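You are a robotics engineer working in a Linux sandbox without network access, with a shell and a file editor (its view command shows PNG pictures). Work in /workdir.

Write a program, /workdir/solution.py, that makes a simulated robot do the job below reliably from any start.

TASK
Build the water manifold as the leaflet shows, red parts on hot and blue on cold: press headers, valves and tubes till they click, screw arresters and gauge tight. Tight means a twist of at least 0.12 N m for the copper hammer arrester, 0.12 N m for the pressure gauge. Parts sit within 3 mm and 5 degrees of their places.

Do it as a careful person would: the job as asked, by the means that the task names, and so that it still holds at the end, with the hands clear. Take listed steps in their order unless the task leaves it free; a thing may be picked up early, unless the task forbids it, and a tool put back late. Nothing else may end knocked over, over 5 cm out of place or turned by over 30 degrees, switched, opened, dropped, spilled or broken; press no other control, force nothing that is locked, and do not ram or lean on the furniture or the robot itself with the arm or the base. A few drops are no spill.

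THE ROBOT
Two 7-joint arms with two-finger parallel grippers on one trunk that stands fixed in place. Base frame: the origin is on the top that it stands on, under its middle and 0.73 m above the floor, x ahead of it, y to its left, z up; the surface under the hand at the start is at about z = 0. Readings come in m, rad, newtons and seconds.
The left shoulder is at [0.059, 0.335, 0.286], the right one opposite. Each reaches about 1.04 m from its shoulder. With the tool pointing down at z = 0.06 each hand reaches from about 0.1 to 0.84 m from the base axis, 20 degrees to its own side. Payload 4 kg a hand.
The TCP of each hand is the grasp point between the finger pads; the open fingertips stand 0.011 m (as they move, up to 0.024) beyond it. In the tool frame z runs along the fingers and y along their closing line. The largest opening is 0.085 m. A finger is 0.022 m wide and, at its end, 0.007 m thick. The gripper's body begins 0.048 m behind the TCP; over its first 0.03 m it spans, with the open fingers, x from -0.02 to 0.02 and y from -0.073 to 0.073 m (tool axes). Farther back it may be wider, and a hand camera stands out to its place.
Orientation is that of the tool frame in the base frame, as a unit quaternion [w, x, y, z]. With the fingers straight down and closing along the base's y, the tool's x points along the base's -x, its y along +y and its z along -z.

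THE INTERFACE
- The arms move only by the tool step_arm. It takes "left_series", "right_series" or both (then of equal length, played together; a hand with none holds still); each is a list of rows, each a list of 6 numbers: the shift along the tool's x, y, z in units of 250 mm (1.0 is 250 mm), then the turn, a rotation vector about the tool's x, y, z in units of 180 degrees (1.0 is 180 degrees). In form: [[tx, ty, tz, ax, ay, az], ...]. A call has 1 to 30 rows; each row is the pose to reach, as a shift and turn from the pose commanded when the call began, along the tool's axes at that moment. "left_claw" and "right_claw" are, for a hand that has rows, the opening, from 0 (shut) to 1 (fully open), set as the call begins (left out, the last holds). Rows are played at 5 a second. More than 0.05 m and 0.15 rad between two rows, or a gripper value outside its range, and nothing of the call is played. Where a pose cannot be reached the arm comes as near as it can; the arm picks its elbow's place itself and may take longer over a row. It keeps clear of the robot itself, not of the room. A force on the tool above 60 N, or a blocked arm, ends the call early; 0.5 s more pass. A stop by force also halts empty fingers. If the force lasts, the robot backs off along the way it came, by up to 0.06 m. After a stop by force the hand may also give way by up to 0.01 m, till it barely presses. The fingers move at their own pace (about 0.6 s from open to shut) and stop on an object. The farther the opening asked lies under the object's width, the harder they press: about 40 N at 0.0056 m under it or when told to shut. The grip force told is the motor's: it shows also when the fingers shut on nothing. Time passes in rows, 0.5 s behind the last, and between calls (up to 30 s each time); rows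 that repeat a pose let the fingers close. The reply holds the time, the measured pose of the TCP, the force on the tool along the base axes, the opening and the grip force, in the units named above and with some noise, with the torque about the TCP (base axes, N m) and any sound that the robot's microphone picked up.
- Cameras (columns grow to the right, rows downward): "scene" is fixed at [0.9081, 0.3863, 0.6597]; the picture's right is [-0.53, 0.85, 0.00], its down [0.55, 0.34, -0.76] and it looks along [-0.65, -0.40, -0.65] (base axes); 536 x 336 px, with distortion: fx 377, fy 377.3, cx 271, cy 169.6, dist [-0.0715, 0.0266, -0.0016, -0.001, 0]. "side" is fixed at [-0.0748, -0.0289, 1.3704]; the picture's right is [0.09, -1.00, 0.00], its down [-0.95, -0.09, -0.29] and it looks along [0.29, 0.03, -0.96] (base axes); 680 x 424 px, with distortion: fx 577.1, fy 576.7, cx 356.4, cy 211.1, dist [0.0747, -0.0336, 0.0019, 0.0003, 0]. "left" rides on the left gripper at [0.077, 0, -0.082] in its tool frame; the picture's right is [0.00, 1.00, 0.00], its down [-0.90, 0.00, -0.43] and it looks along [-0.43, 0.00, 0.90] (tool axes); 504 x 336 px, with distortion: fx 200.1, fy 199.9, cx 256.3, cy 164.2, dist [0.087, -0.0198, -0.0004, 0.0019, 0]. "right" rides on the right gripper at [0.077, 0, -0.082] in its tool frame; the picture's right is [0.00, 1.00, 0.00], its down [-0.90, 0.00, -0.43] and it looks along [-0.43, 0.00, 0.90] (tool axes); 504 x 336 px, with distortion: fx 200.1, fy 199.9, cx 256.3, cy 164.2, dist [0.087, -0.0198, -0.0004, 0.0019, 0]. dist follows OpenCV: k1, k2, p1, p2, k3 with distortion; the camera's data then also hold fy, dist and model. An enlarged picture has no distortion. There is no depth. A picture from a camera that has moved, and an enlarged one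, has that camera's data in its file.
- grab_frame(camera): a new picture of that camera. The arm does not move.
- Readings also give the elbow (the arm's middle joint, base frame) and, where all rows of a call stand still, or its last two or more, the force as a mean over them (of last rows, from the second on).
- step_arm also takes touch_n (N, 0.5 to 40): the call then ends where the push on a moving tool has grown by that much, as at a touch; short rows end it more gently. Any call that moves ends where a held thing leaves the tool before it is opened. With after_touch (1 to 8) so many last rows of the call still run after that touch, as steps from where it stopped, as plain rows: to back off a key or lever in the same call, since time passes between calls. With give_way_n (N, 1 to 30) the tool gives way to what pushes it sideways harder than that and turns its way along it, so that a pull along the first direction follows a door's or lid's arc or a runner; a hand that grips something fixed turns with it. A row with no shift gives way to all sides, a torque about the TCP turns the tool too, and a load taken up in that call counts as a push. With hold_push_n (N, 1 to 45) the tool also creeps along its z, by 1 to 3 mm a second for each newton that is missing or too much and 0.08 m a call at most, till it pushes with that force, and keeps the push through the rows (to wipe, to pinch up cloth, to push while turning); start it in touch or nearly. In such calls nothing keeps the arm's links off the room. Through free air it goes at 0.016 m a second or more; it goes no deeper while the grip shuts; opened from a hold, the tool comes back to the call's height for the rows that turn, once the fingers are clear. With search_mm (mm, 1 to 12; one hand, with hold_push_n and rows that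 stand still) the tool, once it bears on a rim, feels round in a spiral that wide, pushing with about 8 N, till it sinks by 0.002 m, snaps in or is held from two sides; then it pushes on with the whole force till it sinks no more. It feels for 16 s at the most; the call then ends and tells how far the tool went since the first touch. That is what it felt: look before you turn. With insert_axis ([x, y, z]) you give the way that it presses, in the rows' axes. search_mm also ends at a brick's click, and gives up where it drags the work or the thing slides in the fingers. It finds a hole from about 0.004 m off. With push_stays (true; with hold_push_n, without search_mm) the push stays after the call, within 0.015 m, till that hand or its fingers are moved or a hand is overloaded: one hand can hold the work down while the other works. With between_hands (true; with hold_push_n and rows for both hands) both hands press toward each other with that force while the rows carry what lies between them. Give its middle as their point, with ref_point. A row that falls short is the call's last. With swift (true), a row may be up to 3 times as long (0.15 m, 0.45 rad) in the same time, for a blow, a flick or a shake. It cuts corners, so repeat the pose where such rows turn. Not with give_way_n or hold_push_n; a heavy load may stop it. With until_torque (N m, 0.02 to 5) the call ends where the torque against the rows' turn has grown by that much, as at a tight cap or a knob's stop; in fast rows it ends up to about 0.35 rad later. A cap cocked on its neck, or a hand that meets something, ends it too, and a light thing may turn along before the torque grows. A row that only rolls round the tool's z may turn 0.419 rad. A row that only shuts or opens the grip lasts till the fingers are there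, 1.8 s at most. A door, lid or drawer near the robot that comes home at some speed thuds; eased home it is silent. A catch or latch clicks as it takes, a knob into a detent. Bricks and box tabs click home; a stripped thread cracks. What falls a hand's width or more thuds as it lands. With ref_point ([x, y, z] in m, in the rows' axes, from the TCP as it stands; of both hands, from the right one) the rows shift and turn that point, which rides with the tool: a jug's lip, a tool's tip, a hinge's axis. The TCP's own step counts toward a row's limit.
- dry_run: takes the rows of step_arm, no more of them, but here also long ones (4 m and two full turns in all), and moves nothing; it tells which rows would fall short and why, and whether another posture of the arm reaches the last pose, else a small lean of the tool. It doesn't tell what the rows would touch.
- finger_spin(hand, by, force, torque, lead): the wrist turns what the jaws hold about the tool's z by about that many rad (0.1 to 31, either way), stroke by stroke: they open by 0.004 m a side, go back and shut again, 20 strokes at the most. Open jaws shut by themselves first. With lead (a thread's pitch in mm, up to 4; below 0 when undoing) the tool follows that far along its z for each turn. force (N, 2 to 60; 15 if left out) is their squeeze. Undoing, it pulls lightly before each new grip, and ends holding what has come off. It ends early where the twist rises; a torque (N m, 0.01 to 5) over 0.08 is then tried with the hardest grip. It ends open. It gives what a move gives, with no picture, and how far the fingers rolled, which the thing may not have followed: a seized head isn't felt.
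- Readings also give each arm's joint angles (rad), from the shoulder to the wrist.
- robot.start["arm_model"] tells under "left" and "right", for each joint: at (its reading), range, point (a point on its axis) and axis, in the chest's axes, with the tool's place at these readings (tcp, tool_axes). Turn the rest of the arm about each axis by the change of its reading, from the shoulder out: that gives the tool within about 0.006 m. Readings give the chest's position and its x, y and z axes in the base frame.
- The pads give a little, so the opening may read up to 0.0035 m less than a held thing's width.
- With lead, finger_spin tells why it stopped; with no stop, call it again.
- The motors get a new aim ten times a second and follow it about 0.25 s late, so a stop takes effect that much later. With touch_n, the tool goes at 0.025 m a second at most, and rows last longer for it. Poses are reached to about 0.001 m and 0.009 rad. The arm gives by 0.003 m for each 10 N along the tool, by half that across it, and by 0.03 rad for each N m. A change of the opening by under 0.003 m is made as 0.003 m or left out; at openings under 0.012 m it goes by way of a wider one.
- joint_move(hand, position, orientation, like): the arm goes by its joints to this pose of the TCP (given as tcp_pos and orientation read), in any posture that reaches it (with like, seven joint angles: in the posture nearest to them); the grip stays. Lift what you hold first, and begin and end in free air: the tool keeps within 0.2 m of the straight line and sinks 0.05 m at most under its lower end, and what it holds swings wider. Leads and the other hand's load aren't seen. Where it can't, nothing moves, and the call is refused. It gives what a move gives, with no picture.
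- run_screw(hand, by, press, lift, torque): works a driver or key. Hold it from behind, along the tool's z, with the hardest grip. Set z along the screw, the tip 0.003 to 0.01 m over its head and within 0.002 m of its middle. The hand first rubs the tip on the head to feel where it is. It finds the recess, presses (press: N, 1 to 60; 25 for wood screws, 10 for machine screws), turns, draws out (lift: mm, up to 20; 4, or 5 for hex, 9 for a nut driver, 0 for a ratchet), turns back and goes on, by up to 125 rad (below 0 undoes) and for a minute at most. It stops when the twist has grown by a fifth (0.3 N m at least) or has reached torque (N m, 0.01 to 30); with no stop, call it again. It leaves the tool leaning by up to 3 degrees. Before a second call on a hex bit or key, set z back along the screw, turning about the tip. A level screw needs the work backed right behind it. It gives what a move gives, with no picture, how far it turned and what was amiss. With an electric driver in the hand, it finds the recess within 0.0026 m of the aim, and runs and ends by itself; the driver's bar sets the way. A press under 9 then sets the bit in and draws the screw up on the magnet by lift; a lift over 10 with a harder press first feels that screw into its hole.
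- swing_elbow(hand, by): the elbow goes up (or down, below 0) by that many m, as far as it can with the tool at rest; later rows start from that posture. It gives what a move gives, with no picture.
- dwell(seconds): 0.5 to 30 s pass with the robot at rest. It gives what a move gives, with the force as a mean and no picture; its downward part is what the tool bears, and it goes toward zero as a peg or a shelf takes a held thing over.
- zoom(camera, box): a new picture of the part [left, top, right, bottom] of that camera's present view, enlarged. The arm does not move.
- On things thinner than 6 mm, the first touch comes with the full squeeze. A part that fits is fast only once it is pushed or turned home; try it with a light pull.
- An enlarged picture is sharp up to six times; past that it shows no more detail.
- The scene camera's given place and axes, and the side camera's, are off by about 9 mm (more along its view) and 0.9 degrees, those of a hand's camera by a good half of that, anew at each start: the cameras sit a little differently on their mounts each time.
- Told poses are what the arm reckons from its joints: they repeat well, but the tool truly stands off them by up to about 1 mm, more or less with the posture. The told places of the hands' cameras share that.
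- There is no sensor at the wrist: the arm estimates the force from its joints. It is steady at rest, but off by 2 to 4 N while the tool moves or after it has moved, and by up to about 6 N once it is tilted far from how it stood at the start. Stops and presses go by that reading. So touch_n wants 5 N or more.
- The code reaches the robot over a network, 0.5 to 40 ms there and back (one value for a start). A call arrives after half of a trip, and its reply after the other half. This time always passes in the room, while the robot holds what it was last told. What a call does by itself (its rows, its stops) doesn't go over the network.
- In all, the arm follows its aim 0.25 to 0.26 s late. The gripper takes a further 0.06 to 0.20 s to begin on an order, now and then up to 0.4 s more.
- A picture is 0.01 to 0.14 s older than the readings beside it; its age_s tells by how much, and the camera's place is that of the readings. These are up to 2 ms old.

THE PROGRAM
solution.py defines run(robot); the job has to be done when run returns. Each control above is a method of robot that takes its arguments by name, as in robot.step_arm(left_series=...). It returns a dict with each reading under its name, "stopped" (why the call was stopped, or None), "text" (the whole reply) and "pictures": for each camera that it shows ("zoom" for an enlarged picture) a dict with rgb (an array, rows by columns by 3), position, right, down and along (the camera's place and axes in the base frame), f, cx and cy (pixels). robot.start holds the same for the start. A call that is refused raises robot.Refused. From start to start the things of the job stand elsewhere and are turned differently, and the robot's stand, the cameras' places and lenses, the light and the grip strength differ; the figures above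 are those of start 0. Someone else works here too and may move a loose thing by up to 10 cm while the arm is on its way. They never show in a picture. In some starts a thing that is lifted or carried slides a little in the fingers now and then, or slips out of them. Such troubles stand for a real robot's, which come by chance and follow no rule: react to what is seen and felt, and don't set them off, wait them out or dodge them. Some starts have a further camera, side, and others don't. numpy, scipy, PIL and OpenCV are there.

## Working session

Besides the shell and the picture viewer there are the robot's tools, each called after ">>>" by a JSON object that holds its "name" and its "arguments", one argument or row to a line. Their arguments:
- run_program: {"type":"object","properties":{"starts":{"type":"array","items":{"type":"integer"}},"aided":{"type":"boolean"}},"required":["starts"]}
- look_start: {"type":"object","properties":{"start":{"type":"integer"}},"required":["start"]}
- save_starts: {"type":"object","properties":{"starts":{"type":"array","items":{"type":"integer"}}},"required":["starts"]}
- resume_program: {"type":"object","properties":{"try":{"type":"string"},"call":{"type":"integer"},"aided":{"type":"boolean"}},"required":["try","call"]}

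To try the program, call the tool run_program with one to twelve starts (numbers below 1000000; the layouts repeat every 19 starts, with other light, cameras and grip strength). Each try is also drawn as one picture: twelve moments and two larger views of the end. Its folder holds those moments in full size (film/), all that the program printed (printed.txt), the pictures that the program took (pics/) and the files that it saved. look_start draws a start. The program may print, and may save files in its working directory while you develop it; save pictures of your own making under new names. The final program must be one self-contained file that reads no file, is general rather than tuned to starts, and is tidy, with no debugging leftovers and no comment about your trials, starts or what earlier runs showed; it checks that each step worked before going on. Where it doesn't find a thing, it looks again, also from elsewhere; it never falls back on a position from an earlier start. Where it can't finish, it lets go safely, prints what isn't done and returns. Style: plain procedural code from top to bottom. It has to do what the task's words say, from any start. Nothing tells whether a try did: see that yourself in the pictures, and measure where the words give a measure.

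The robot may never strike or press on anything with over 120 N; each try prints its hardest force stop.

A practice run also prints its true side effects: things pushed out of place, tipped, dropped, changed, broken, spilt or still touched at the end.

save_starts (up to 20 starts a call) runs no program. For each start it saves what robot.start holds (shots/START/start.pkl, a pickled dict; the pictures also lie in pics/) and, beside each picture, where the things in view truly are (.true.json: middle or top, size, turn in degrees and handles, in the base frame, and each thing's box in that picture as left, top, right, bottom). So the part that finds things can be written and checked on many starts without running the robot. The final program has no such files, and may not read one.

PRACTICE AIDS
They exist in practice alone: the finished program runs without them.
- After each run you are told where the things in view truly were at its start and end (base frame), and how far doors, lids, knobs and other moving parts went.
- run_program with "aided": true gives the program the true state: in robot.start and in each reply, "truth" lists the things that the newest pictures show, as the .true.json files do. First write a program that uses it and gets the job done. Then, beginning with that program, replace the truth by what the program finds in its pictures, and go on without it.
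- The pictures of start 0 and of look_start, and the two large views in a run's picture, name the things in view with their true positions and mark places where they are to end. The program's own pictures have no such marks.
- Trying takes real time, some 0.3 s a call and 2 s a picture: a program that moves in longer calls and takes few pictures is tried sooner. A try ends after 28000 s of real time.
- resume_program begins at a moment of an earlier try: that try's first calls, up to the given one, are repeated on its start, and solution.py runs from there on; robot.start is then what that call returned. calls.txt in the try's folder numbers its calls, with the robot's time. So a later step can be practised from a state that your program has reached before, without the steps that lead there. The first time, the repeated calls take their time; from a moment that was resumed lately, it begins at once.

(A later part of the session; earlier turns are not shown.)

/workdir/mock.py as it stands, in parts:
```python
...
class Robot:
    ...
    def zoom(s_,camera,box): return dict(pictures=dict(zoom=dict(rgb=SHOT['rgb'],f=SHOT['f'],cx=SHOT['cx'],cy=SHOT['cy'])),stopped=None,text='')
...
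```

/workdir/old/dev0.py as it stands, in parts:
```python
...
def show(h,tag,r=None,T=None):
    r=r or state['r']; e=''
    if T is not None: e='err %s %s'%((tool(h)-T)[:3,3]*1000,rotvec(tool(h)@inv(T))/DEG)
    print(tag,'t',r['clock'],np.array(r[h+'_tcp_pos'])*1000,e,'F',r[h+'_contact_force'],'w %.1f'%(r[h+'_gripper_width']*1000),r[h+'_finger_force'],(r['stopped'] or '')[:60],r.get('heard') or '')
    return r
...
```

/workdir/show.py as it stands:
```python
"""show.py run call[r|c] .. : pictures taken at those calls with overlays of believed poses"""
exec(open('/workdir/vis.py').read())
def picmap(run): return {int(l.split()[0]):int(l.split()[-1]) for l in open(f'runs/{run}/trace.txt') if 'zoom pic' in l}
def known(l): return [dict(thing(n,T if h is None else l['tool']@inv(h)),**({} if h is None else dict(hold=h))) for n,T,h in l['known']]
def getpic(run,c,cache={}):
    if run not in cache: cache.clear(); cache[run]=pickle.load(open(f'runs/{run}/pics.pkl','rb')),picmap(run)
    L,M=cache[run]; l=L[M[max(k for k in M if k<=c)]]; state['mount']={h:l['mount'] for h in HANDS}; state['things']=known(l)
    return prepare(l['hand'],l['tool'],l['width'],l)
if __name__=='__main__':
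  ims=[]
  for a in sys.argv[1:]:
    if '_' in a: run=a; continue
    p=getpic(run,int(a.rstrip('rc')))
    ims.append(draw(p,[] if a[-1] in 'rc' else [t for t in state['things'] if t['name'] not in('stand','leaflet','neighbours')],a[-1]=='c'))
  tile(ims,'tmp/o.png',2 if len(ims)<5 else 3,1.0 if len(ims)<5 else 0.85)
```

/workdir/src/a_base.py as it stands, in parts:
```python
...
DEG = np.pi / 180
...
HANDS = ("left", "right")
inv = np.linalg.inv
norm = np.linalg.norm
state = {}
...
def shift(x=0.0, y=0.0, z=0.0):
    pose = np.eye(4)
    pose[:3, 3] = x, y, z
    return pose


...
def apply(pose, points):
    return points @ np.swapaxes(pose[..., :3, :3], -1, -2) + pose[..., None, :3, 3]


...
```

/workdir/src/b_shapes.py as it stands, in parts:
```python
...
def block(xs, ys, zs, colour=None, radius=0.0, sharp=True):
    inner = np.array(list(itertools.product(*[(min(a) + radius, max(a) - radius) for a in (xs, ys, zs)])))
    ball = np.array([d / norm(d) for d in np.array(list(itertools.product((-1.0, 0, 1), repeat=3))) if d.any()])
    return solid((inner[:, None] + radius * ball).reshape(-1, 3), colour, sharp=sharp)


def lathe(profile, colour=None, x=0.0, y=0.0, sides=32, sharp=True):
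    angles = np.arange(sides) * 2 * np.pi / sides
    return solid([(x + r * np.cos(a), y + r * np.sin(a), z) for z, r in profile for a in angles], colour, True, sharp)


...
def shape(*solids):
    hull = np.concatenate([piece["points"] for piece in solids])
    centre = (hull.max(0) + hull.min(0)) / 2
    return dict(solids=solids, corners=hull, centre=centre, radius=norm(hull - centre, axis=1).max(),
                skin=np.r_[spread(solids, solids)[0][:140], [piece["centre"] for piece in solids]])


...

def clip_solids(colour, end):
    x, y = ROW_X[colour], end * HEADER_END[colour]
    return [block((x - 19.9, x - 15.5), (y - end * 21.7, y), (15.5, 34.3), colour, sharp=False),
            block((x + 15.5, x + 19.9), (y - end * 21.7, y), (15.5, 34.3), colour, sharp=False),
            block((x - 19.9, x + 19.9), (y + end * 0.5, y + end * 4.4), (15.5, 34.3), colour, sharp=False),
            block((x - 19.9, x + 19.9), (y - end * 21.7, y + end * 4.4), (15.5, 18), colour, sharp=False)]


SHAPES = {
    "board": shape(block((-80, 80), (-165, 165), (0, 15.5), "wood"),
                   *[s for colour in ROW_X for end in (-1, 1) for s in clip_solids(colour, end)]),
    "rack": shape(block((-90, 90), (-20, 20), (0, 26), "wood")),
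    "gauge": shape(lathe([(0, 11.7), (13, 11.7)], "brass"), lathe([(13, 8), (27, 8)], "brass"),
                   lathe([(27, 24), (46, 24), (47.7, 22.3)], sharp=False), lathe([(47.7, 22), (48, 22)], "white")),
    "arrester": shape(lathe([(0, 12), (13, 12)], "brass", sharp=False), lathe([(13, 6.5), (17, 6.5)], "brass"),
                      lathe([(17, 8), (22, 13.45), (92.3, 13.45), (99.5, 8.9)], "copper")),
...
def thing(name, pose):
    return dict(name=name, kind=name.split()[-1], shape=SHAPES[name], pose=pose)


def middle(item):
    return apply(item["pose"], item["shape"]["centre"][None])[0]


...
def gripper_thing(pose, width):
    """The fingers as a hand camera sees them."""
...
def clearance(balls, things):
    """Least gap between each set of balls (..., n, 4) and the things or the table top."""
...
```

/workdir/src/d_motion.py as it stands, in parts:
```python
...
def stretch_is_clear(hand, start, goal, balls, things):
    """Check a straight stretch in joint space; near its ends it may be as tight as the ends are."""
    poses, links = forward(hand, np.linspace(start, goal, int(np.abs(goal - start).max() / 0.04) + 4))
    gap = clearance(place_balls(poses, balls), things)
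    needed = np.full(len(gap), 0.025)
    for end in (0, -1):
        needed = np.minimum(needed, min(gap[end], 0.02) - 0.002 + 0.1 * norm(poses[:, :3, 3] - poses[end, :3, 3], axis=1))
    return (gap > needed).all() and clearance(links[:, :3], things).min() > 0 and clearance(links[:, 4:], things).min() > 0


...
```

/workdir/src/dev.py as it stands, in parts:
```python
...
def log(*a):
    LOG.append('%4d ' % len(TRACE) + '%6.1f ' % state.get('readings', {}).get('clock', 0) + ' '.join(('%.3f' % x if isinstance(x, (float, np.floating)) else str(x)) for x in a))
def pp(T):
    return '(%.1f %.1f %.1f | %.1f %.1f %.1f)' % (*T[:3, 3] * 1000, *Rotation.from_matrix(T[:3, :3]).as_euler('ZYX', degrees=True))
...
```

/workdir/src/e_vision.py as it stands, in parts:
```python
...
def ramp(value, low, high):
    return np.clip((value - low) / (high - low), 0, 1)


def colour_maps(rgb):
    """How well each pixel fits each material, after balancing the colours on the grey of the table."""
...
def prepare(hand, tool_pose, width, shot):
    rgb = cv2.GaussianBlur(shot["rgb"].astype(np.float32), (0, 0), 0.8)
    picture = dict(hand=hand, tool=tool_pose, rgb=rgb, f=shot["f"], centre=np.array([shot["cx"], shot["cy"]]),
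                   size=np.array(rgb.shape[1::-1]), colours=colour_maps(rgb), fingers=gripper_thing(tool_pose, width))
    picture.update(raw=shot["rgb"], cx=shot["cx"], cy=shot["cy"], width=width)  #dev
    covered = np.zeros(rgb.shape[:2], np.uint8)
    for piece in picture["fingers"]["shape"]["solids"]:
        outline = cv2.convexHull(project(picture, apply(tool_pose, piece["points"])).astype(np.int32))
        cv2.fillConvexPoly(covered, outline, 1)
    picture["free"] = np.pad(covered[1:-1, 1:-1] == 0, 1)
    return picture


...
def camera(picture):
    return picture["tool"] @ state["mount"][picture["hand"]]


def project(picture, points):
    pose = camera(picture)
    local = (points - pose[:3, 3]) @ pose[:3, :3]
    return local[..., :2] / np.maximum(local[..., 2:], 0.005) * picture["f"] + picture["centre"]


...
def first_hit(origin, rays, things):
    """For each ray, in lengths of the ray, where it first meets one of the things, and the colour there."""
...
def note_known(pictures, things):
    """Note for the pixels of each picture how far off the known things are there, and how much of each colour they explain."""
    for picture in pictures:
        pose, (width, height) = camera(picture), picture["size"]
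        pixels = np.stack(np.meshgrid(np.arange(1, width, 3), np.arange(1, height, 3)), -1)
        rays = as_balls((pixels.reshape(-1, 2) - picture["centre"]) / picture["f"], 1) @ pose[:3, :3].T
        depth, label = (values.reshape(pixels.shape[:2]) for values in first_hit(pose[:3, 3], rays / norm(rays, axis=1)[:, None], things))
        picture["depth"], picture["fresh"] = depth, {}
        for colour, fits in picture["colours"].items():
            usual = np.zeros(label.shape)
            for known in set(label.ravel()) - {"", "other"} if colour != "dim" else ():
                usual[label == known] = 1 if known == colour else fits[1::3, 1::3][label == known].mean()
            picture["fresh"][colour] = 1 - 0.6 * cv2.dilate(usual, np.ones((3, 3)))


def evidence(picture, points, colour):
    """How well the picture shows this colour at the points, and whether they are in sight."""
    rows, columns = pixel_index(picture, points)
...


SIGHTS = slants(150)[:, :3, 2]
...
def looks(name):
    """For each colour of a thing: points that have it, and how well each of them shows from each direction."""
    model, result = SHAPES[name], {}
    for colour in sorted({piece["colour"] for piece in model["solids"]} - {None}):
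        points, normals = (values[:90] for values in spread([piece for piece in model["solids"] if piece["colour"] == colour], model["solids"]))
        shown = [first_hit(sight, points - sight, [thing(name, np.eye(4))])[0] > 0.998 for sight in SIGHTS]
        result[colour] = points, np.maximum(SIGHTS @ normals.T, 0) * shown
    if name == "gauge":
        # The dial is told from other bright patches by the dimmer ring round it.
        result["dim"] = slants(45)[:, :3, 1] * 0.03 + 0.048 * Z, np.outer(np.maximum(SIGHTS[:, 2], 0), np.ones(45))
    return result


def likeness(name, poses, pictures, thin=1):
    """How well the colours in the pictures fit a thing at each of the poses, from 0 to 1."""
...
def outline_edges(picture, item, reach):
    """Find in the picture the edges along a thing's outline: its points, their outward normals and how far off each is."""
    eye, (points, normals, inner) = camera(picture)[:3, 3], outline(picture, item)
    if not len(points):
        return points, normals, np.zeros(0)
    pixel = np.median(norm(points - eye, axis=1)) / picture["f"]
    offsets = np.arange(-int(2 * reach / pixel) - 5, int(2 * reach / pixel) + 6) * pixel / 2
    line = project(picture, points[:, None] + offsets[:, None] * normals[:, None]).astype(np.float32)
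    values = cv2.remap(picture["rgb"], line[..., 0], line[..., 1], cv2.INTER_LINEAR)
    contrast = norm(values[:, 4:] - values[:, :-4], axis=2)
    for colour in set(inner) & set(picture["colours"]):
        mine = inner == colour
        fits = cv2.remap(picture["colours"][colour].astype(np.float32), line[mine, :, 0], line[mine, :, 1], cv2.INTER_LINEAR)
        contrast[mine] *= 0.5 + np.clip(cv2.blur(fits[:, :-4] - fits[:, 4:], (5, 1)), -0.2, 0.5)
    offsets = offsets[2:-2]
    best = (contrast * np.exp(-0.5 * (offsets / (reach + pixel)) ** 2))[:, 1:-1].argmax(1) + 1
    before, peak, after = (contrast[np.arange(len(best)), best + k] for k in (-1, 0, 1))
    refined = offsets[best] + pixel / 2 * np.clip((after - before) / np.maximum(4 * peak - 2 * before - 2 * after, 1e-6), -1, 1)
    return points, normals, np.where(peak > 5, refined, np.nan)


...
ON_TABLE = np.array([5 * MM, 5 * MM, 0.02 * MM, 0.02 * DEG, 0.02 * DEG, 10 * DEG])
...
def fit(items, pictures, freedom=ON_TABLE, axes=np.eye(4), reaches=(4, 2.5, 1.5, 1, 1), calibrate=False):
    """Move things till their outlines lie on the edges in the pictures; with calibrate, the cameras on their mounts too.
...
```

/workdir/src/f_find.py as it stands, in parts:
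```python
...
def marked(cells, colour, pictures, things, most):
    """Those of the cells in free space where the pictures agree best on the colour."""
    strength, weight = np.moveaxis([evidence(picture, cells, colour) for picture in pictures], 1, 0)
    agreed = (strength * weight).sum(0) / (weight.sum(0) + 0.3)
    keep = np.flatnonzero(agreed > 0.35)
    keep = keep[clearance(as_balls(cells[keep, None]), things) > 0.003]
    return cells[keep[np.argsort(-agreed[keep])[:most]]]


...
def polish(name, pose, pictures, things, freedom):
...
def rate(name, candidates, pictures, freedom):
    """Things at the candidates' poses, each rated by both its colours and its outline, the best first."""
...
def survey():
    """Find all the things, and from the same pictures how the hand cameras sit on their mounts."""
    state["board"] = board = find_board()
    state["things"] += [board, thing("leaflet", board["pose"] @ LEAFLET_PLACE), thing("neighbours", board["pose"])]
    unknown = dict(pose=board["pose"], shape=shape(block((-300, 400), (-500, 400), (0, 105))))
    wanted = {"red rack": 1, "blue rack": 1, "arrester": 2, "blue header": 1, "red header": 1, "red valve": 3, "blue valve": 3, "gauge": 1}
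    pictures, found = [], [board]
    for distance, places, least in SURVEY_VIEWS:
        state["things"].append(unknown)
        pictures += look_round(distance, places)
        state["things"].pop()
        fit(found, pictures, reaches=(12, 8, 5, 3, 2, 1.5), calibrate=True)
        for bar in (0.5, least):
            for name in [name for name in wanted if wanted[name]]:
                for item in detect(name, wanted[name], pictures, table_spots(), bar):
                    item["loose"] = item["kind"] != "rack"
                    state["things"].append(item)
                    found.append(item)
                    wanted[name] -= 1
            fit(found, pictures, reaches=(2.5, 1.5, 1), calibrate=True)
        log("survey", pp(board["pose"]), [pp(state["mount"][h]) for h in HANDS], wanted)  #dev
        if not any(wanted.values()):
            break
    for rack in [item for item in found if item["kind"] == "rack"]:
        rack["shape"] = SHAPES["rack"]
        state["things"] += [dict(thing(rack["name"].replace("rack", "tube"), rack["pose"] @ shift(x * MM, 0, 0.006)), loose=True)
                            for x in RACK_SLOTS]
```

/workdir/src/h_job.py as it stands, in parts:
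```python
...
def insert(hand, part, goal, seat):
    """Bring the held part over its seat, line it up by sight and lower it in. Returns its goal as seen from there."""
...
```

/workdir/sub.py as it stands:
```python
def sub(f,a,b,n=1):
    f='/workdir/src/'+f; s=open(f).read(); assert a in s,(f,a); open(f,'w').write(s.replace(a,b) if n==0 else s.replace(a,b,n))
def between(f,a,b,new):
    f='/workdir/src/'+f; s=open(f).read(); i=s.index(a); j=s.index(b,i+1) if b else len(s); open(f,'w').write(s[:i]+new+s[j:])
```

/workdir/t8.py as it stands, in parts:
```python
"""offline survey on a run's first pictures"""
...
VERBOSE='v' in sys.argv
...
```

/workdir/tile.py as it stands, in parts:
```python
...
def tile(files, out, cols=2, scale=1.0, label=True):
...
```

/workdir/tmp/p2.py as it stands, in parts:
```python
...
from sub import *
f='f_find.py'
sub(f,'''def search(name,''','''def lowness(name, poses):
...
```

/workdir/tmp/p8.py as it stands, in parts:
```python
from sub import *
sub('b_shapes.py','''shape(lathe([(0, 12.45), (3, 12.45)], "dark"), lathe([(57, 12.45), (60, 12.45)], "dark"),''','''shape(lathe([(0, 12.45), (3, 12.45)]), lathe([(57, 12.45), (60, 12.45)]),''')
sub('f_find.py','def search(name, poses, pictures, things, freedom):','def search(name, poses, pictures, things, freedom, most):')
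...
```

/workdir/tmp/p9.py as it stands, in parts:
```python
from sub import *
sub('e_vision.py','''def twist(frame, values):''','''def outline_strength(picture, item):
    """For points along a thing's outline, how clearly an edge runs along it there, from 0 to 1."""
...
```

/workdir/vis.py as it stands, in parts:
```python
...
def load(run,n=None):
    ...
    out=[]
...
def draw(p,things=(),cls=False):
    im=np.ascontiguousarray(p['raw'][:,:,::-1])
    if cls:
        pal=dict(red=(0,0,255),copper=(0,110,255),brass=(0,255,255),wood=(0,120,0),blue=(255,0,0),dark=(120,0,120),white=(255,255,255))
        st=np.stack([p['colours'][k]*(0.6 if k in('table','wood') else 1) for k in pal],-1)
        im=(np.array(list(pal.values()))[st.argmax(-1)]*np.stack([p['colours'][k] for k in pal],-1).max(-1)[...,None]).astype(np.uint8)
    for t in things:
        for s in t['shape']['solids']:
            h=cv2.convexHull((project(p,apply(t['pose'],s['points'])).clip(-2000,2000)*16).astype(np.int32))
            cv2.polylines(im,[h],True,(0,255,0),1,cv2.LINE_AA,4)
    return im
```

```bash
cd /workdir && cat > tmp/d5.py <<'E'
"""first-round calibration on the board alone vs the final one"""
exec(open('/workdir/show.py').read().split("if __name__")[0])
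def setup(run):
    L=pickle.load(open(f'runs/{run}/pics.pkl','rb')); M=picmap(run)
    end=[int(l.split()[0]) for l in open(f'runs/{run}/log.txt') if ' survey ' in l][0]
    final=L[-1]; final={h:[l['mount'] for l in L if l['hand']==h][-1] for h in HANDS}
    L=L[:max(v for k,v in M.items() if k<=end)+1]
    state['mount']={h:[l['mount'] for l in L if l['hand']==h][0] for h in HANDS}
    first=[k for k,l in enumerate(L) if len(l['known'])>1][0]
    state['things']=known(L[first]); state['board']=state['things'][1]
    return [prepare(l['hand'],l['tool'],l['width'],l) for l in L[first:]],final
if __name__=='__main__':
  for run in sys.argv[1:]:
    P,final=setup(run); b=state['board']; print(run,'told',[pp(state['mount'][h]) for h in HANDS],'\n final',[pp(final[h]) for h in HANDS],pp(b['pose']))
    s=fit([b],P,reaches=(12,8,5,3,2,1.5),calibrate=True); print(' board',[pp(state['mount'][h]) for h in HANDS],pp(b['pose']),s)
    if run==sys.argv[1]: tile([draw(p,[b]) for p in P[13:]],'tmp/o.png',4,0.75)
E
python tmp/d5.py 019_start9 019_start0 019_start2 019_start4 019_start15
```

```text
019_start9 told ['(77.5 -0.7 -81.7 | 89.9 0.0 -25.5)', '(76.7 -0.1 -81.1 | 90.0 0.0 -25.6)'] 
 final ['(75.3 -0.8 -88.1 | 89.8 -0.2 -25.7)', '(76.5 0.1 -85.3 | 89.9 -0.2 -25.8)'] (281.2 28.3 -0.0 | -0.4 0.0 0.0)
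 board ['(75.7 -0.5 -88.3 | 90.1 0.1 -26.0)', '(73.6 -0.7 -85.3 | 90.2 0.6 -24.7)'] (285.9 28.4 -0.0 | -0.3 0.0 -0.0) [np.float64(0.8130381303813038)]
019_start0 told ['(76.4 -1.1 -82.1 | 90.0 0.1 -25.5)', '(76.9 -0.0 -81.3 | 90.0 0.0 -25.5)'] 
 final ['(80.7 -1.4 -79.4 | 90.0 0.3 -25.2)', '(73.8 -6.0 -75.6 | 90.1 -0.2 -24.2)'] (290.7 23.6 0.0 | 0.3 -0.0 -0.0)
 board ['(76.7 -0.8 -80.5 | 90.1 0.4 -24.8)', '(74.7 -5.2 -74.6 | 90.4 -0.1 -24.5)'] (285.8 27.8 0.0 | -0.3 -0.0 -0.0) [np.float64(0.7912923289564616)]
019_start2 told ['(77.8 -0.4 -81.7 | 90.0 -0.0 -25.5)', '(76.8 -0.1 -81.6 | 89.9 0.0 -25.5)'] 
 final ['(72.7 3.5 -86.3 | 90.6 0.1 -25.5)', '(68.6 -0.8 -71.5 | 90.0 0.1 -26.2)'] (279.1 23.5 -0.0 | 0.5 0.0 -0.0)
 board ['(72.5 3.9 -86.4 | 90.8 0.1 -25.4)', '(67.4 -1.9 -72.2 | 90.0 0.8 -25.1)'] (285.0 28.1 0.0 | -0.2 0.0 -0.0) [np.float64(0.8282636248415716)]
019_start4 told ['(77.8 -0.1 -81.9 | 90.0 0.1 -25.5)', '(77.1 0.0 -81.0 | 90.0 0.1 -25.5)'] 
 final ['(76.0 3.4 -85.2 | 89.7 0.0 -25.6)', '(78.7 1.3 -86.9 | 89.7 0.4 -25.6)'] (280.7 23.1 -0.0 | -0.4 0.0 0.0)
 board ['(76.1 3.5 -85.1 | 89.8 0.1 -25.6)', '(74.3 0.0 -88.7 | 89.9 1.1 -24.1)'] (284.9 27.8 0.0 | -0.1 -0.0 0.0) [np.float64(0.8936301793444651)]
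019_start15 told ['(77.8 -0.4 -81.6 | 90.0 -0.0 -25.5)', '(77.0 -0.1 -81.3 | 90.0 0.0 -25.5)'] 
 final ['(78.9 -2.2 -83.2 | 89.6 -0.3 -25.6)', '(75.2 3.2 -76.4 | 89.9 0.4 -25.7)'] (287.0 430.8 -0.0 | -0.5 0.0 0.0)
 board ['(78.9 -2.1 -84.7 | 89.9 -0.2 -25.5)', '(75.9 3.6 -76.8 | 90.1 0.2 -26.1)'] (285.2 429.2 -0.0 | -0.3 -0.0 -0.0) [np.float64(0.8520345252774353)]
```

View /workdir/tmp/o.png

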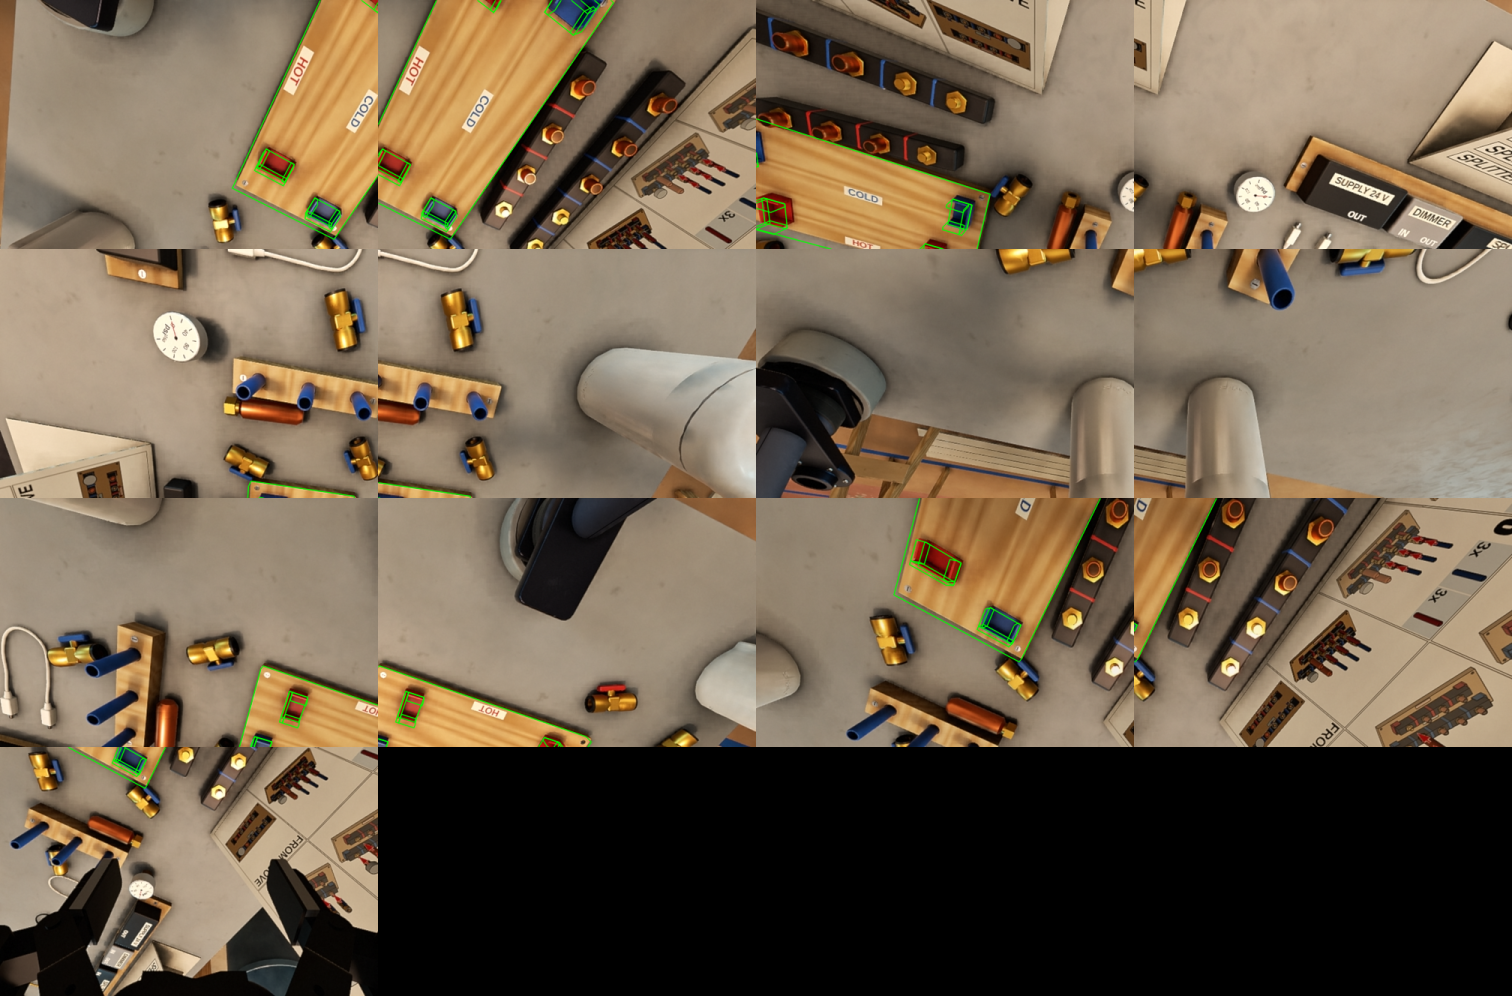

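```bash
cd /workdir && cat > tmp/d6.py <<'E'
exec(open('/workdir/tmp/d5.py').read().split("if __name__=='__main__'")[0])
for run in sys.argv[1:]:
    P,final=setup(run); b=state['board']; m0=dict(state['mount']); b0=b['pose']
    print(run,' final',pp(final['right']))
    for label,m,reaches in (('long',m0,(12,8,5,5,3,3,2,2,1.5,1.5,1,1)),('from final',final,(3,2,1.5,1.5,1))):
        state['mount']=dict(m); b['pose']=b0 if m is m0 else shift(.285,.027)
        s=fit([b],P,reaches=reaches,calibrate=True); print('  ',label,pp(state['mount']['right']),pp(b['pose']),s)
    state['mount']=dict(final); b['pose']=shift(.285,.027)
    for p in P:
        if p['hand']=='right':
            pts,n,o=outline_edges(p,b,0.004); loc=apply(inv(b['pose']),pts); ok=np.isfinite(o)
            side=[('+x',n[:,0]>.5),('-x',n[:,0]<-.5),('+y',n[:,1]>.5),('-y',n[:,1]<-.5)]
            if ok.sum()>10: print('     ',pp(p['tool'])[:34],[(k,int((s&ok).sum()),'z%.0f'%np.median(loc[s&ok,2]*1000),*np.round(np.percentile(o[s&ok],[25,75])*1000,1).tolist()) for k,s in side if (s&ok).sum()>5])
E
python tmp/d6.py 019_start9 019_start4
```

```text
019_start9  final (76.5 0.1 -85.3 | 89.9 -0.2 -25.8)
   long (72.3 1.0 -84.3 | 90.3 0.3 -24.6) (286.0 28.4 -0.0 | -0.4 0.0 -0.0) [np.float64(0.8463911165946947)]
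   from final (76.4 1.4 -85.0 | 90.3 -0.5 -25.8) (283.5 27.1 0.0 | -0.3 -0.0 -0.0) [np.float64(0.8533333333333334)]
      (285.8 -30.8 272.9 | 120.3 0.1 179 [('+x', 21, 'z16', 0.2, 0.6), ('-x', 49, 'z16', -0.6, -0.4), ('-y', 33, 'z16', -0.5, -0.4)]
      (285.8 -30.8 272.9 | 120.3 0.1 179 [('+x', 68, 'z16', -0.4, -0.0), ('-x', 28, 'z16', 0.1, 0.2), ('-y', 24, 'z16', -0.5, -0.4)]
      (469.5 -237.3 273.0 | 19.9 -0.2 -1 [('+x', 62, 'z0', -5.7, -5.7), ('-x', 18, 'z16', -1.6, -1.4), ('-y', 21, 'z0', -3.5, -3.2)]
      (277.2 -280.7 272.7 | -80.0 0.0 17 [('+x', 8, 'z16', 0.3, 0.9), ('-y', 33, 'z0', -0.5, 0.1)]
      (277.2 -280.7 272.7 | -80.0 0.0 17 [('-y', 29, 'z0', -0.2, 0.3)]
      (150.7 -66.6 273.1 | -160.0 0.1 -1 [('-x', 34, 'z0', -5.4, 3.0), ('-y', 30, 'z16', 0.6, 0.8)]
      (150.7 -66.6 273.1 | -160.0 0.1 -1 [('-x', 70, 'z0', -5.6, 2.3)]
      (426.8 -82.7 272.6 | 119.9 -0.1 -1 [('+x', 43, 'z0', -1.3, -1.0), ('-x', 21, 'z16', -0.8, -0.8), ('-y', 32, 'z16', 0.0, 0.2)]
      (426.8 -82.7 272.6 | 119.9 -0.1 -1 [('+x', 43, 'z0', -1.4, -0.8)]
      (426.8 -82.7 272.6 | 119.9 -0.1 -1 [('+x', 16, 'z0', -1.4, -1.0), ('-y', 22, 'z16', 0.1, 0.1)]
019_start4  final (78.7 1.3 -86.9 | 89.7 0.4 -25.6)
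   long (74.0 -0.5 -88.8 | 89.8 1.2 -24.1) (284.9 28.2 -0.0 | -0.1 -0.0 -0.0) [np.float64(0.8778673279603224)]
   from final (78.2 1.6 -87.1 | 89.8 0.4 -25.5) (285.2 27.1 0.0 | -0.1 -0.0 0.0) [np.float64(0.9328449328449329)]
      (285.5 -36.9 273.3 | 120.0 0.2 -17 [('+x', 21, 'z16', -0.4, -0.3), ('-x', 48, 'z16', 0.1, 0.3), ('-y', 33, 'z16', -0.4, -0.0)]
      (285.5 -36.9 273.3 | 120.0 0.2 -17 [('+x', 68, 'z16', -0.5, -0.2), ('-x', 27, 'z16', 0.2, 0.3), ('-y', 24, 'z16', -0.3, 0.0)]
      (467.6 -242.7 273.2 | 20.0 0.1 -18 [('+x', 59, 'z0', -5.8, 1.1), ('-x', 18, 'z16', -1.1, -0.8), ('-y', 21, 'z0', -3.4, -3.0)]
      (276.9 -285.4 272.8 | -80.0 0.3 -1 [('+x', 7, 'z16', -1.8, -1.2), ('-y', 32, 'z0', -0.8, -0.2)]
      (276.9 -285.4 272.8 | -80.0 0.3 -1 [('-y', 27, 'z0', -0.9, -0.1)]
      (150.8 -72.6 272.8 | -160.1 0.1 -1 [('-x', 34, 'z0', -5.4, -5.0), ('-y', 29, 'z16', 0.0, 0.3)]
      (150.8 -72.6 272.8 | -160.1 0.1 -1 [('-x', 71, 'z0', -5.2, -4.9)]
      (425.8 -88.2 272.9 | 120.2 0.0 180 [('+x', 43, 'z0', -0.5, -0.1), ('-x', 20, 'z16', -1.1, -0.8), ('-y', 32, 'z16', -0.5, -0.2)]
      (425.8 -88.2 272.9 | 120.2 0.0 180 [('+x', 39, 'z0', -0.6, -0.4)]
      (425.8 -88.2 272.9 | 120.2 0.0 180 [('+x', 16, 'z0', -0.5, -0.1), ('-y', 21, 'z16', -0.6, -0.0)]
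```

```bash
cd /workdir && cat > tmp/p5.py <<'E'
import sys; sys.path.insert(0,'/workdir')
from sub import *
f='b_shapes.py'
sub(f,'''    "board": shape(block((-80, 80), (-165, 165), (0, 15.5), "wood"),
                   *[s for''','''    "board": shape(*plank(80, 165, 15.5), *[s for''')
sub(f,'''shape(block((-90, 90), (-20, 20), (0, 26), "wood"))''','''shape(*plank(90, 20, 26))''')
sub(f,'''def clip_solids(''','''def plank(x, y, top):
    """A piece of wood. It is measured by the edges of its top, for its foot lies in shadow."""
    return block((-x, x), (-y, y), (top - 0.2, top), "wood"), block((-x, x), (-y, y), (0, top - 0.2), sharp=False)


def clip_solids(''')
E
python tmp/p5.py; cat > tmp/d7.py <<'E'
exec(open('/workdir/tmp/d5.py').read().split("if __name__=='__main__'")[0])
for run in sys.argv[1:]:
    P,final=setup(run); b=state['board']
    s=fit([b],P,reaches=(12,8,5,3,2,1.5),calibrate=True); print(run,[pp(inv(final[h])@state['mount'][h]) for h in HANDS],pp(b['pose']),np.round(s,2))
E
(python tmp/d7.py 019_start9 019_start0 019_start2 019_start4 019_start15 > tmp/a.txt & python tmp/d7.py 017_start{0,2,4,6,9,12} > tmp/b.txt; wait); cat tmp/a.txt tmp/b.txt
```

```text
019_start9 ['(-0.1 -1.9 -0.8 | -0.0 0.0 -0.4)', '(-0.2 0.8 -1.0 | -0.2 0.1 0.1)'] (284.8 26.6 -0.0 | 0.2 0.0 0.0) [0.98]
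019_start0 ['(-0.1 0.5 -1.1 | 0.0 -0.1 0.0)', '(0.2 -1.0 -1.2 | 0.0 -0.1 -0.2)'] (284.8 26.6 0.0 | -0.0 -0.0 -0.0) [1.]
019_start2 ['(-0.0 0.3 -0.3 | -0.0 0.0 0.0)', '(-0.3 -0.4 -0.5 | -0.0 0.1 -0.1)'] (285.7 26.6 -0.0 | -0.0 -0.0 -0.0) [0.97]
019_start4 ['(-0.1 0.2 -0.4 | 0.0 0.0 0.0)', '(0.2 1.0 -1.0 | -0.0 -0.0 0.1)'] (285.2 27.0 -0.0 | -0.0 -0.0 -0.0) [0.99]
019_start15 ['(-0.5 0.5 -1.3 | -0.1 0.1 0.0)', '(-0.3 -0.1 -0.5 | -0.0 0.1 -0.1)'] (285.0 426.7 -0.0 | 0.0 -0.0 -0.0) [0.99]
017_start0 ['(0.5 1.0 -0.4 | 0.1 -0.1 0.1)', '(-0.0 0.4 -1.1 | -0.0 0.0 0.1)'] (284.5 26.6 0.0 | -0.0 -0.0 0.0) [1.]
017_start2 ['(-0.3 -0.6 0.3 | 0.0 0.1 -0.2)', '(0.1 0.4 -0.2 | -0.0 -0.1 0.0)'] (285.9 26.4 -0.0 | -0.0 -0.0 -0.0) [0.98]
017_start4 ['(0.1 -0.5 -0.1 | 0.1 -0.1 -0.1)', '(-0.3 0.1 -0.4 | -0.0 0.1 -0.0)'] (285.0 26.7 -0.0 | -0.0 -0.0 0.0) [0.99]
017_start6 ['(-0.6 0.5 0.2 | 0.2 0.3 0.0)', '(0.2 -0.1 -0.1 | 0.0 -0.0 0.0)'] (285.6 76.3 0.0 | -0.1 -0.0 -0.0) [0.92]
017_start9 ['(-0.7 -0.5 0.0 | 0.1 0.2 -0.1)', '(-0.0 0.6 -0.3 | -0.0 0.1 0.1)'] (285.0 27.0 -0.0 | 0.1 0.0 -0.0) [0.98]
017_start12 ['(-0.1 0.7 -1.2 | 0.0 0.1 0.1)', '(-0.1 0.3 -0.7 | -0.0 0.0 0.0)'] (284.9 226.4 -0.0 | -0.1 -0.0 0.0) [1.]
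```

```bash
cd /workdir && ls runs/019_start6/pics | sed -n '1,4p;60,64p' ; ls runs/019_start6/pics | wc -l; awk '{print $1,$4}' runs/019_start6/calls.txt | tail -215 | grep -v zoom | tr '\n' ' ' | cut -c1-900; echo; cat runs/019_start6/pics/$(ls runs/019_start6/pics | grep json | sed -n 70p) | head -c 700
```

```text
000_left.json
000_left.png
000_right.json
000_right.png
051_zoom.png
052_zoom.json
052_zoom.png
053_zoom.json
053_zoom.png
358
161 joint_move 162 joint_move 164 step_arm 165 step_arm 166 finger_spin 167 finger_spin 168 step_arm 169 step_arm 170 step_arm 171 step_arm 172 joint_move 174 step_arm 175 step_arm 176 step_arm 177 step_arm 178 joint_move 179 joint_move 180 joint_move 181 step_arm 182 step_arm 183 step_arm 184 step_arm 185 step_arm 186 joint_move 187 step_arm 189 step_arm 190 step_arm 191 step_arm 192 step_arm 193 step_arm 194 joint_move 197 joint_move 200 joint_move 203 joint_move 206 joint_move 209 joint_move 212 joint_move 215 joint_move 218 joint_move 221 joint_move 224 joint_move 227 joint_move 230 joint_move 233 joint_move 236 joint_move 237 joint_move 240 joint_move 243 joint_move 246 joint_move 249 joint_move 252 joint_move 256 joint_move 257 joint_move 258 joint_move 261 joint_move 264 joint_move 267 joint_move 270 step_arm 271 joint_move 274 joint_move 278 joint_move 281 joint_move 284 joint_mo

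{"position": [0.5278, -0.2852, 0.298], "right": [0.0034, -1.0, 0.0019], "down": [-0.9021, -0.0023, 0.4316], "along": [-0.4316, -0.0031, -0.9021], "f": 358.1, "cx": 434.8, "cy": 280.3, "age_s": 0.13}
```

```bash
cd /workdir && cat > tmp/d8.py <<'E'
exec(open('/workdir/show.py').read().split("if __name__")[0])
import json
from PIL import Image
L=pickle.load(open('runs/017_start6/pics.pkl','rb')); told=[l['mount'] for l in L if l['hand']=='right'][0]; good=[l['mount'] for l in L if l['hand']=='right'][-1]
state['things']=known(L[60])[:6]; state['board']=state['things'][1]; state['mount']=dict(left=good,right=good); del L
F=sorted(glob.glob('runs/019_start6/pics/*zoom.json')); P=[]
it=thing('arrester',shift(.492,-.248,0))
for f in F[66:88]:
    d=json.load(open(f)); eye=shift(*d['position']); eye[:3,:3]=Rotation.from_matrix(np.c_[d['right'],d['down'],d['along']]).as_matrix()
    p=prepare('right',eye@inv(told),0.0,dict(d,rgb=np.array(Image.open(f[:-4]+'png').convert('RGB'))))
    if (np.abs(project(p,middle(it))-p['size']/2)<p['size']/2-10).all(): P.append(p)
note_known(P,state['things']); r=rate('arrester',[polish('arrester',it['pose'],P,[],ON_TABLE)],P,ON_TABLE); print(len(P),[(i['rating'],i['dev'],pp(i['pose'])) for i in r]); it=r[0] if r else it
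print([round(likeness('arrester',it['pose'][None],[p])[0],2) for p in P])
out=[]
for cls in (0,1):
  for p in P[:8]:
    c=project(p,middle(it)).clip([60,60],p['size']-60).astype(int)
    out.append(cv2.resize(draw(p,[],cls)[c[1]-60:c[1]+60,c[0]-60:c[0]+60],None,fx=1.5,fy=1.5,interpolation=cv2.INTER_CUBIC))
tile(out,'tmp/o.png',min(8,len(P)),1)
E
python tmp/d8.py
```

```text
17 [(np.float64(0.41278960820804544), array([  0.46,   0.9 , 686.  ]), '(492.3 -248.5 -0.0 | 2.0 0.0 0.0)')]
[np.float64(0.26), np.float64(0.59), np.float64(0.61), np.float64(0.26), np.float64(0.26), np.float64(0.23), np.float64(0.23), np.float64(0.59), np.float64(0.54), np.float64(0.62), np.float64(0.69), np.float64(0.63), np.float64(0.34), np.float64(0.33), np.float64(0.23), np.float64(0.23), np.float64(0.27)]
```

View /workdir/tmp/o.png

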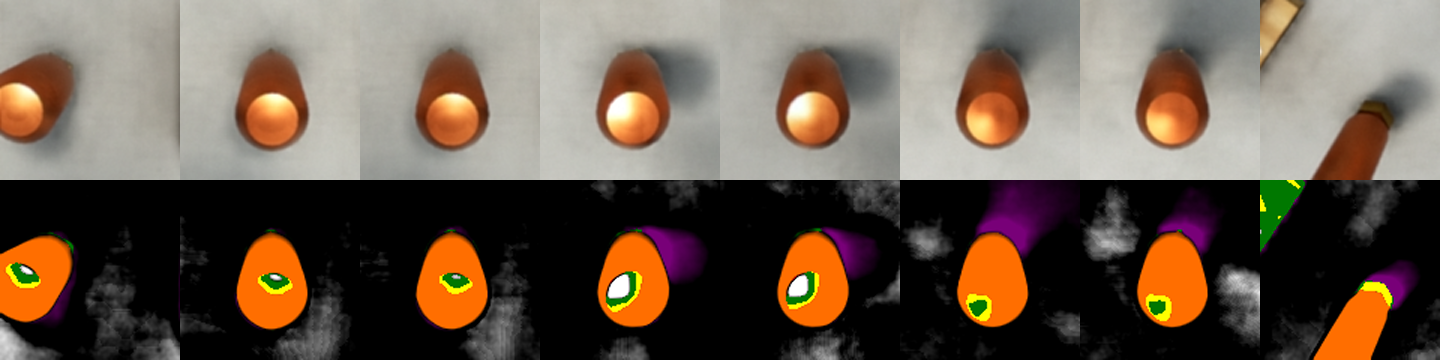

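```bash
cd /workdir && cat > tmp/p6.py <<'E'
import sys; sys.path.insert(0,'/workdir')
from sub import *
f='e_vision.py'
sub(f,'''        shown = [first_hit(sight, points - sight, [thing(name, np.eye(4))])[0] > 0.998 for sight in SIGHTS]
        result[colour] = points, np.maximum(SIGHTS @ normals.T, 0) * shown
''','''        facing = np.maximum(SIGHTS @ normals.T, 0)
        hidden = [first_hit(sight, points - sight, [thing(name, np.eye(4))])[0] < 0.998 for sight in SIGHTS] & (facing > 0)
        result[colour] = points, facing * ~((SIGHTS @ SIGHTS.T > np.cos(20 * DEG)) @ hidden)
''')
sub(f,'''    picture = dict(hand=hand, tool=tool_pose, rgb=rgb, f=shot["f"], centre=np.array([shot["cx"], shot["cy"]]),
                   size=np.array(rgb.shape[1::-1]), colours=colour_maps(rgb), fingers=gripper_thing(tool_pose, width))
''','''    picture = dict(hand=hand, tool=tool_pose, rgb=rgb, f=shot["f"], centre=np.array([shot["cx"], shot["cy"]]),
                   size=np.array(rgb.shape[1::-1]), fingers=gripper_thing(tool_pose, width),
                   colours={colour: (255 * fits).astype(np.uint8) for colour, fits in colour_maps(rgb).items()})
''')
sub(f,'''fits[1::3, 1::3][label == known].mean()
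            picture["fresh"][colour] = 1 - 0.6 * cv2.dilate(usual, np.ones((3, 3)))''','''fits[1::3, 1::3][label == known].mean() / 255
            picture["fresh"][colour] = (1 - 0.6 * cv2.dilate(usual, np.ones((3, 3)))) / 255''')
sub(f,'usual = np.zeros(label.shape)','usual = np.zeros(label.shape, np.float32)')
sub(f,'''        fits = cv2.remap(picture["colours"][colour].astype(np.float32), line[mine, :, 0], line[mine, :, 1], cv2.INTER_LINEAR)
''','''        fits = cv2.remap(picture["colours"][colour], line[mine, :, 0], line[mine, :, 1], cv2.INTER_LINEAR) / 255
''')
sub('../vis.py',"np.stack([p['colours'][k] for k in pal],-1).max(-1)[...,None])","np.stack([p['colours'][k] for k in pal],-1).max(-1)[...,None]/255)")
f='f_find.py'
sub(f,'''    strength, weight = np.moveaxis([evidence(picture, cells, colour) for picture in pictures], 1, 0)
    agreed = (strength * weight).sum(0) / (weight.sum(0) + 0.3)
''','''    match, seen = np.zeros((2, len(cells)))
    for picture in pictures:
        strength, weight = evidence(picture, cells, colour)
        match, seen = match + strength * weight, seen + weight
    agreed = match / (seen + 0.3)
''')
sub(f,'''        fit(found, pictures, reaches=(12, 8, 5, 3, 2, 1.5), calibrate=True)
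''','''        fit(found, pictures, reaches=(12, 8, 5, 3, 2, 1.5) if len(found) == 1 else (2.5, 1.5, 1), calibrate=True)
''')
f='d_motion.py'
sub(f,'''    return (gap > needed).all() and clearance(links[:, :3], things).min() > 0 and clearance(links[:, 4:], things).min() > 0''',
'''    if (gap <= needed).any():
        return False
    gap = clearance(links[:, [0, 1, 2, 4, 5, 6]], things)
    return (gap > min(gap[0] - 0.003, 0)).all()''')
E
python tmp/p6.py && python tmp/d8.py && (python t8.py 019_start2 019_start9 017_start12 > tmp/a.txt 2>&1 & python t8.py 019_start0 019_start4 019_start15 > tmp/b.txt 2>&1; wait); cat tmp/a.txt tmp/b.txt | grep -v board | grep . | cut -c1-140
```

```text
17 [(np.float64(0.46677102156447436), array([  0.52,   0.89, 668.  ]), '(492.1 -248.5 -0.0 | -1.3 0.0 0.0)')]
[np.float64(0.25), np.float64(0.62), np.float64(0.63), np.float64(0.26), np.float64(0.26), np.float64(0.27), np.float64(0.27), np.float64(0.7), np.float64(0.63), np.float64(0.69), np.float64(0.75), np.float64(0.71), np.float64(0.33), np.float64(0.33), np.float64(0.26), np.float64(0.28), np.float64(0.27)]
019_start2 65s
 rr 0.74 br 0.72 a0 0.71 a0 0.54 bh 0.52 rh 0.61 rv 0.71 rv 0.71 rv 0.64 bv 0.74 bv 0.73 bv 0.70 g0 0.59 
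   0    0.0 survey (285.5 26.6 -0.0 | -0.0 -0.0 0.0) ['(72.7 3.6 -86.6 | 90.6 0.0 -25.5)', '(69.3 -1.1 -71.7 | 89.9 0.2 -26.2)'] {'red rack'
019_start9 61s
 rr 0.70 br 0.69 a0 0.71 a0 0.67 bh 0.50 rh 0.58 rv 0.75 rv 0.75 rv 0.67 bv 0.66 bv 0.64 bv 0.57 g0 0.59 
   0    0.0 survey (284.9 26.5 -0.0 | 0.2 0.0 0.0) ['(75.7 -0.5 -88.5 | 89.7 -0.3 -25.8)', '(76.4 0.2 -85.6 | 89.8 -0.2 -25.8)'] {'red rack'
017_start12 53s
 rr 0.67 br 0.56 a0 0.68 a0 0.60 bh 0.61 rh 0.60 rv 0.73 rv 0.71 rv 0.64 bv 0.73 bv 0.65 bv 0.64 g0 0.52 
   0    0.0 survey (285.0 226.4 -0.0 | -0.2 -0.0 -0.0) ['(76.9 -0.5 -76.0 | 89.7 0.0 -26.1)', '(83.9 1.2 -81.4 | 90.1 0.0 -25.9)'] {'red rac
019_start0 64s
 rr 0.68 br 0.65 a0 0.66 a0 0.59 bh 0.53 rh 0.60 rv 0.73 rv 0.72 rv 0.71 bv 0.70 bv 0.64 bv 0.61 g0 0.69 
   0    0.0 survey (284.7 26.9 -0.0 | 0.0 -0.0 -0.0) ['(81.0 -1.4 -79.6 | 90.0 0.2 -25.3)', '(74.0 -6.1 -75.6 | 90.1 -0.2 -24.2)'] {'red rac
019_start4 59s
 rr 0.70 br 0.72 a0 0.61 a0 0.55 bh 0.52 rh 0.52 rv 0.68 rv 0.65 rv 0.61 bv 0.73 bv 0.68 bv 0.64 g0 0.59 
   0    0.0 survey (285.2 27.0 -0.0 | -0.0 0.0 -0.0) ['(76.0 3.4 -85.4 | 89.7 0.0 -25.6)', '(78.7 1.3 -86.9 | 89.8 0.4 -25.6)'] {'red rack':
019_start15 63s
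 rr 0.70 br 0.57 a0 0.68 a0 0.66 bh 0.68 rh 0.59 rv 0.74 rv 0.73 rv 0.71 bv 0.76 bv 0.74 bv 0.64 g0 0.61 
   0    0.0 survey (285.0 426.7 -0.0 | 0.0 -0.0 -0.0) ['(78.7 -2.6 -83.9 | 89.5 -0.3 -25.5)', '(75.3 3.1 -76.0 | 89.9 0.4 -25.7)'] {'red rac
```

```bash
cd /workdir && cat >> tmp/d8.py <<'E'
for p in P[:8:2]:
    t=camera(p)[:3,3]-middle(it); s=((t@it['pose'][:3,:3])@SIGHTS.T).argmax(); o=[]
    for c,(pts,shown) in looks('arrester').items():
        v,w=evidence(p,apply(it['pose'],pts),c); w=w*shown[s]/(t@t); o.append((c,round(w.sum(),1),round((w*v).sum(),1),int((shown[s]>0).sum())))
    print(round(np.degrees(np.arccos(t[2]/norm(t)))),round(np.degrees(np.arccos(SIGHTS[s,2]))),o)
E
python tmp/d8.py | tail -4
```

```text
12 13 [('brass', np.float64(42.2), np.float64(0.0), 15), ('copper', np.float64(120.6), np.float64(81.9), 37)]
11 0 [('brass', np.float64(0.0), np.float64(0.0), 0), ('copper', np.float64(90.4), np.float64(64.9), 8)]
11 13 [('brass', np.float64(45.9), np.float64(0.0), 15), ('copper', np.float64(153.6), np.float64(104.2), 37)]
11 19 [('brass', np.float64(55.4), np.float64(0.0), 15), ('copper', np.float64(201.1), np.float64(140.2), 41)]
```

```bash
cd /workdir && cat > tmp/p7.py <<'E'
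import sys; sys.path.insert(0,'/workdir')
from sub import *
f='e_vision.py'
sub(f,'facing = np.maximum(SIGHTS @ normals.T, 0)\n','facing = SIGHTS @ normals.T\n')
sub(f,'& (facing > 0)\n        result[colour] = points, facing * ~','& (facing > -0.05)\n        result[colour] = points, ramp(facing, 0.2, 1) * ~')
sub('b_shapes.py','lathe([(0, 12), (13, 12)], "brass", sharp=False)','lathe([(0, 11.5), (13, 11.5)], "brass", sharp=False)')
E
python tmp/p7.py && python tmp/d8.py | head -2 && (python t8.py 019_start2 019_start9 017_start12 > tmp/a.txt 2>&1 & python t8.py 019_start0 019_start4 019_start15 > tmp/b.txt 2>&1; wait); cat tmp/a.txt tmp/b.txt | grep -v "board\|survey" | grep . | cut -c1-140
```

```text
17 [(np.float64(0.675203011420105), array([  0.74,   0.91, 723.  ]), '(492.3 -248.5 -0.0 | 3.4 0.0 0.0)')]
[np.float64(0.55), np.float64(0.6), np.float64(0.6), np.float64(0.56), np.float64(0.56), np.float64(0.68), np.float64(0.68), np.float64(0.79), np.float64(0.76), np.float64(0.79), np.float64(0.87), np.float64(0.81), np.float64(0.81), np.float64(0.78), np.float64(0.6), np.float64(0.63), np.float64(0.59)]
019_start2 69s
 rr 0.77 br 0.75 a0 0.72 a0 0.60 bh 0.52 rh 0.60 rv 0.73 rv 0.72 rv 0.64 bv 0.75 bv 0.74 bv 0.70 g0 0.59 
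019_start9 76s
 rr 0.71 br 0.72 a0 0.74 a0 0.69 rh 0.57 rv 0.77 rv 0.75 rv 0.68 bv 0.67 bv 0.65 bv 0.60 g0 0.60 bh 0.49 
017_start12 54s
 rr 0.70 br 0.57 a0 0.70 a0 0.61 bh 0.61 rh 0.59 rv 0.75 rv 0.71 rv 0.64 bv 0.74 bv 0.66 bv 0.65 g0 0.52 
019_start0 66s
 rr 0.71 br 0.68 a0 0.70 a0 0.65 bh 0.53 rh 0.60 rv 0.74 rv 0.73 rv 0.72 bv 0.71 bv 0.65 bv 0.63 g0 0.69 
019_start4 62s
 rr 0.72 br 0.76 a0 0.65 a0 0.56 bh 0.51 rh 0.54 rv 0.70 rv 0.67 rv 0.62 bv 0.74 bv 0.69 bv 0.66 g0 0.59 
019_start15 69s
 rr 0.75 br 0.62 a0 0.72 a0 0.69 bh 0.68 rh 0.59 rv 0.76 rv 0.75 rv 0.72 bv 0.77 bv 0.74 bv 0.65 g0 0.61 
```

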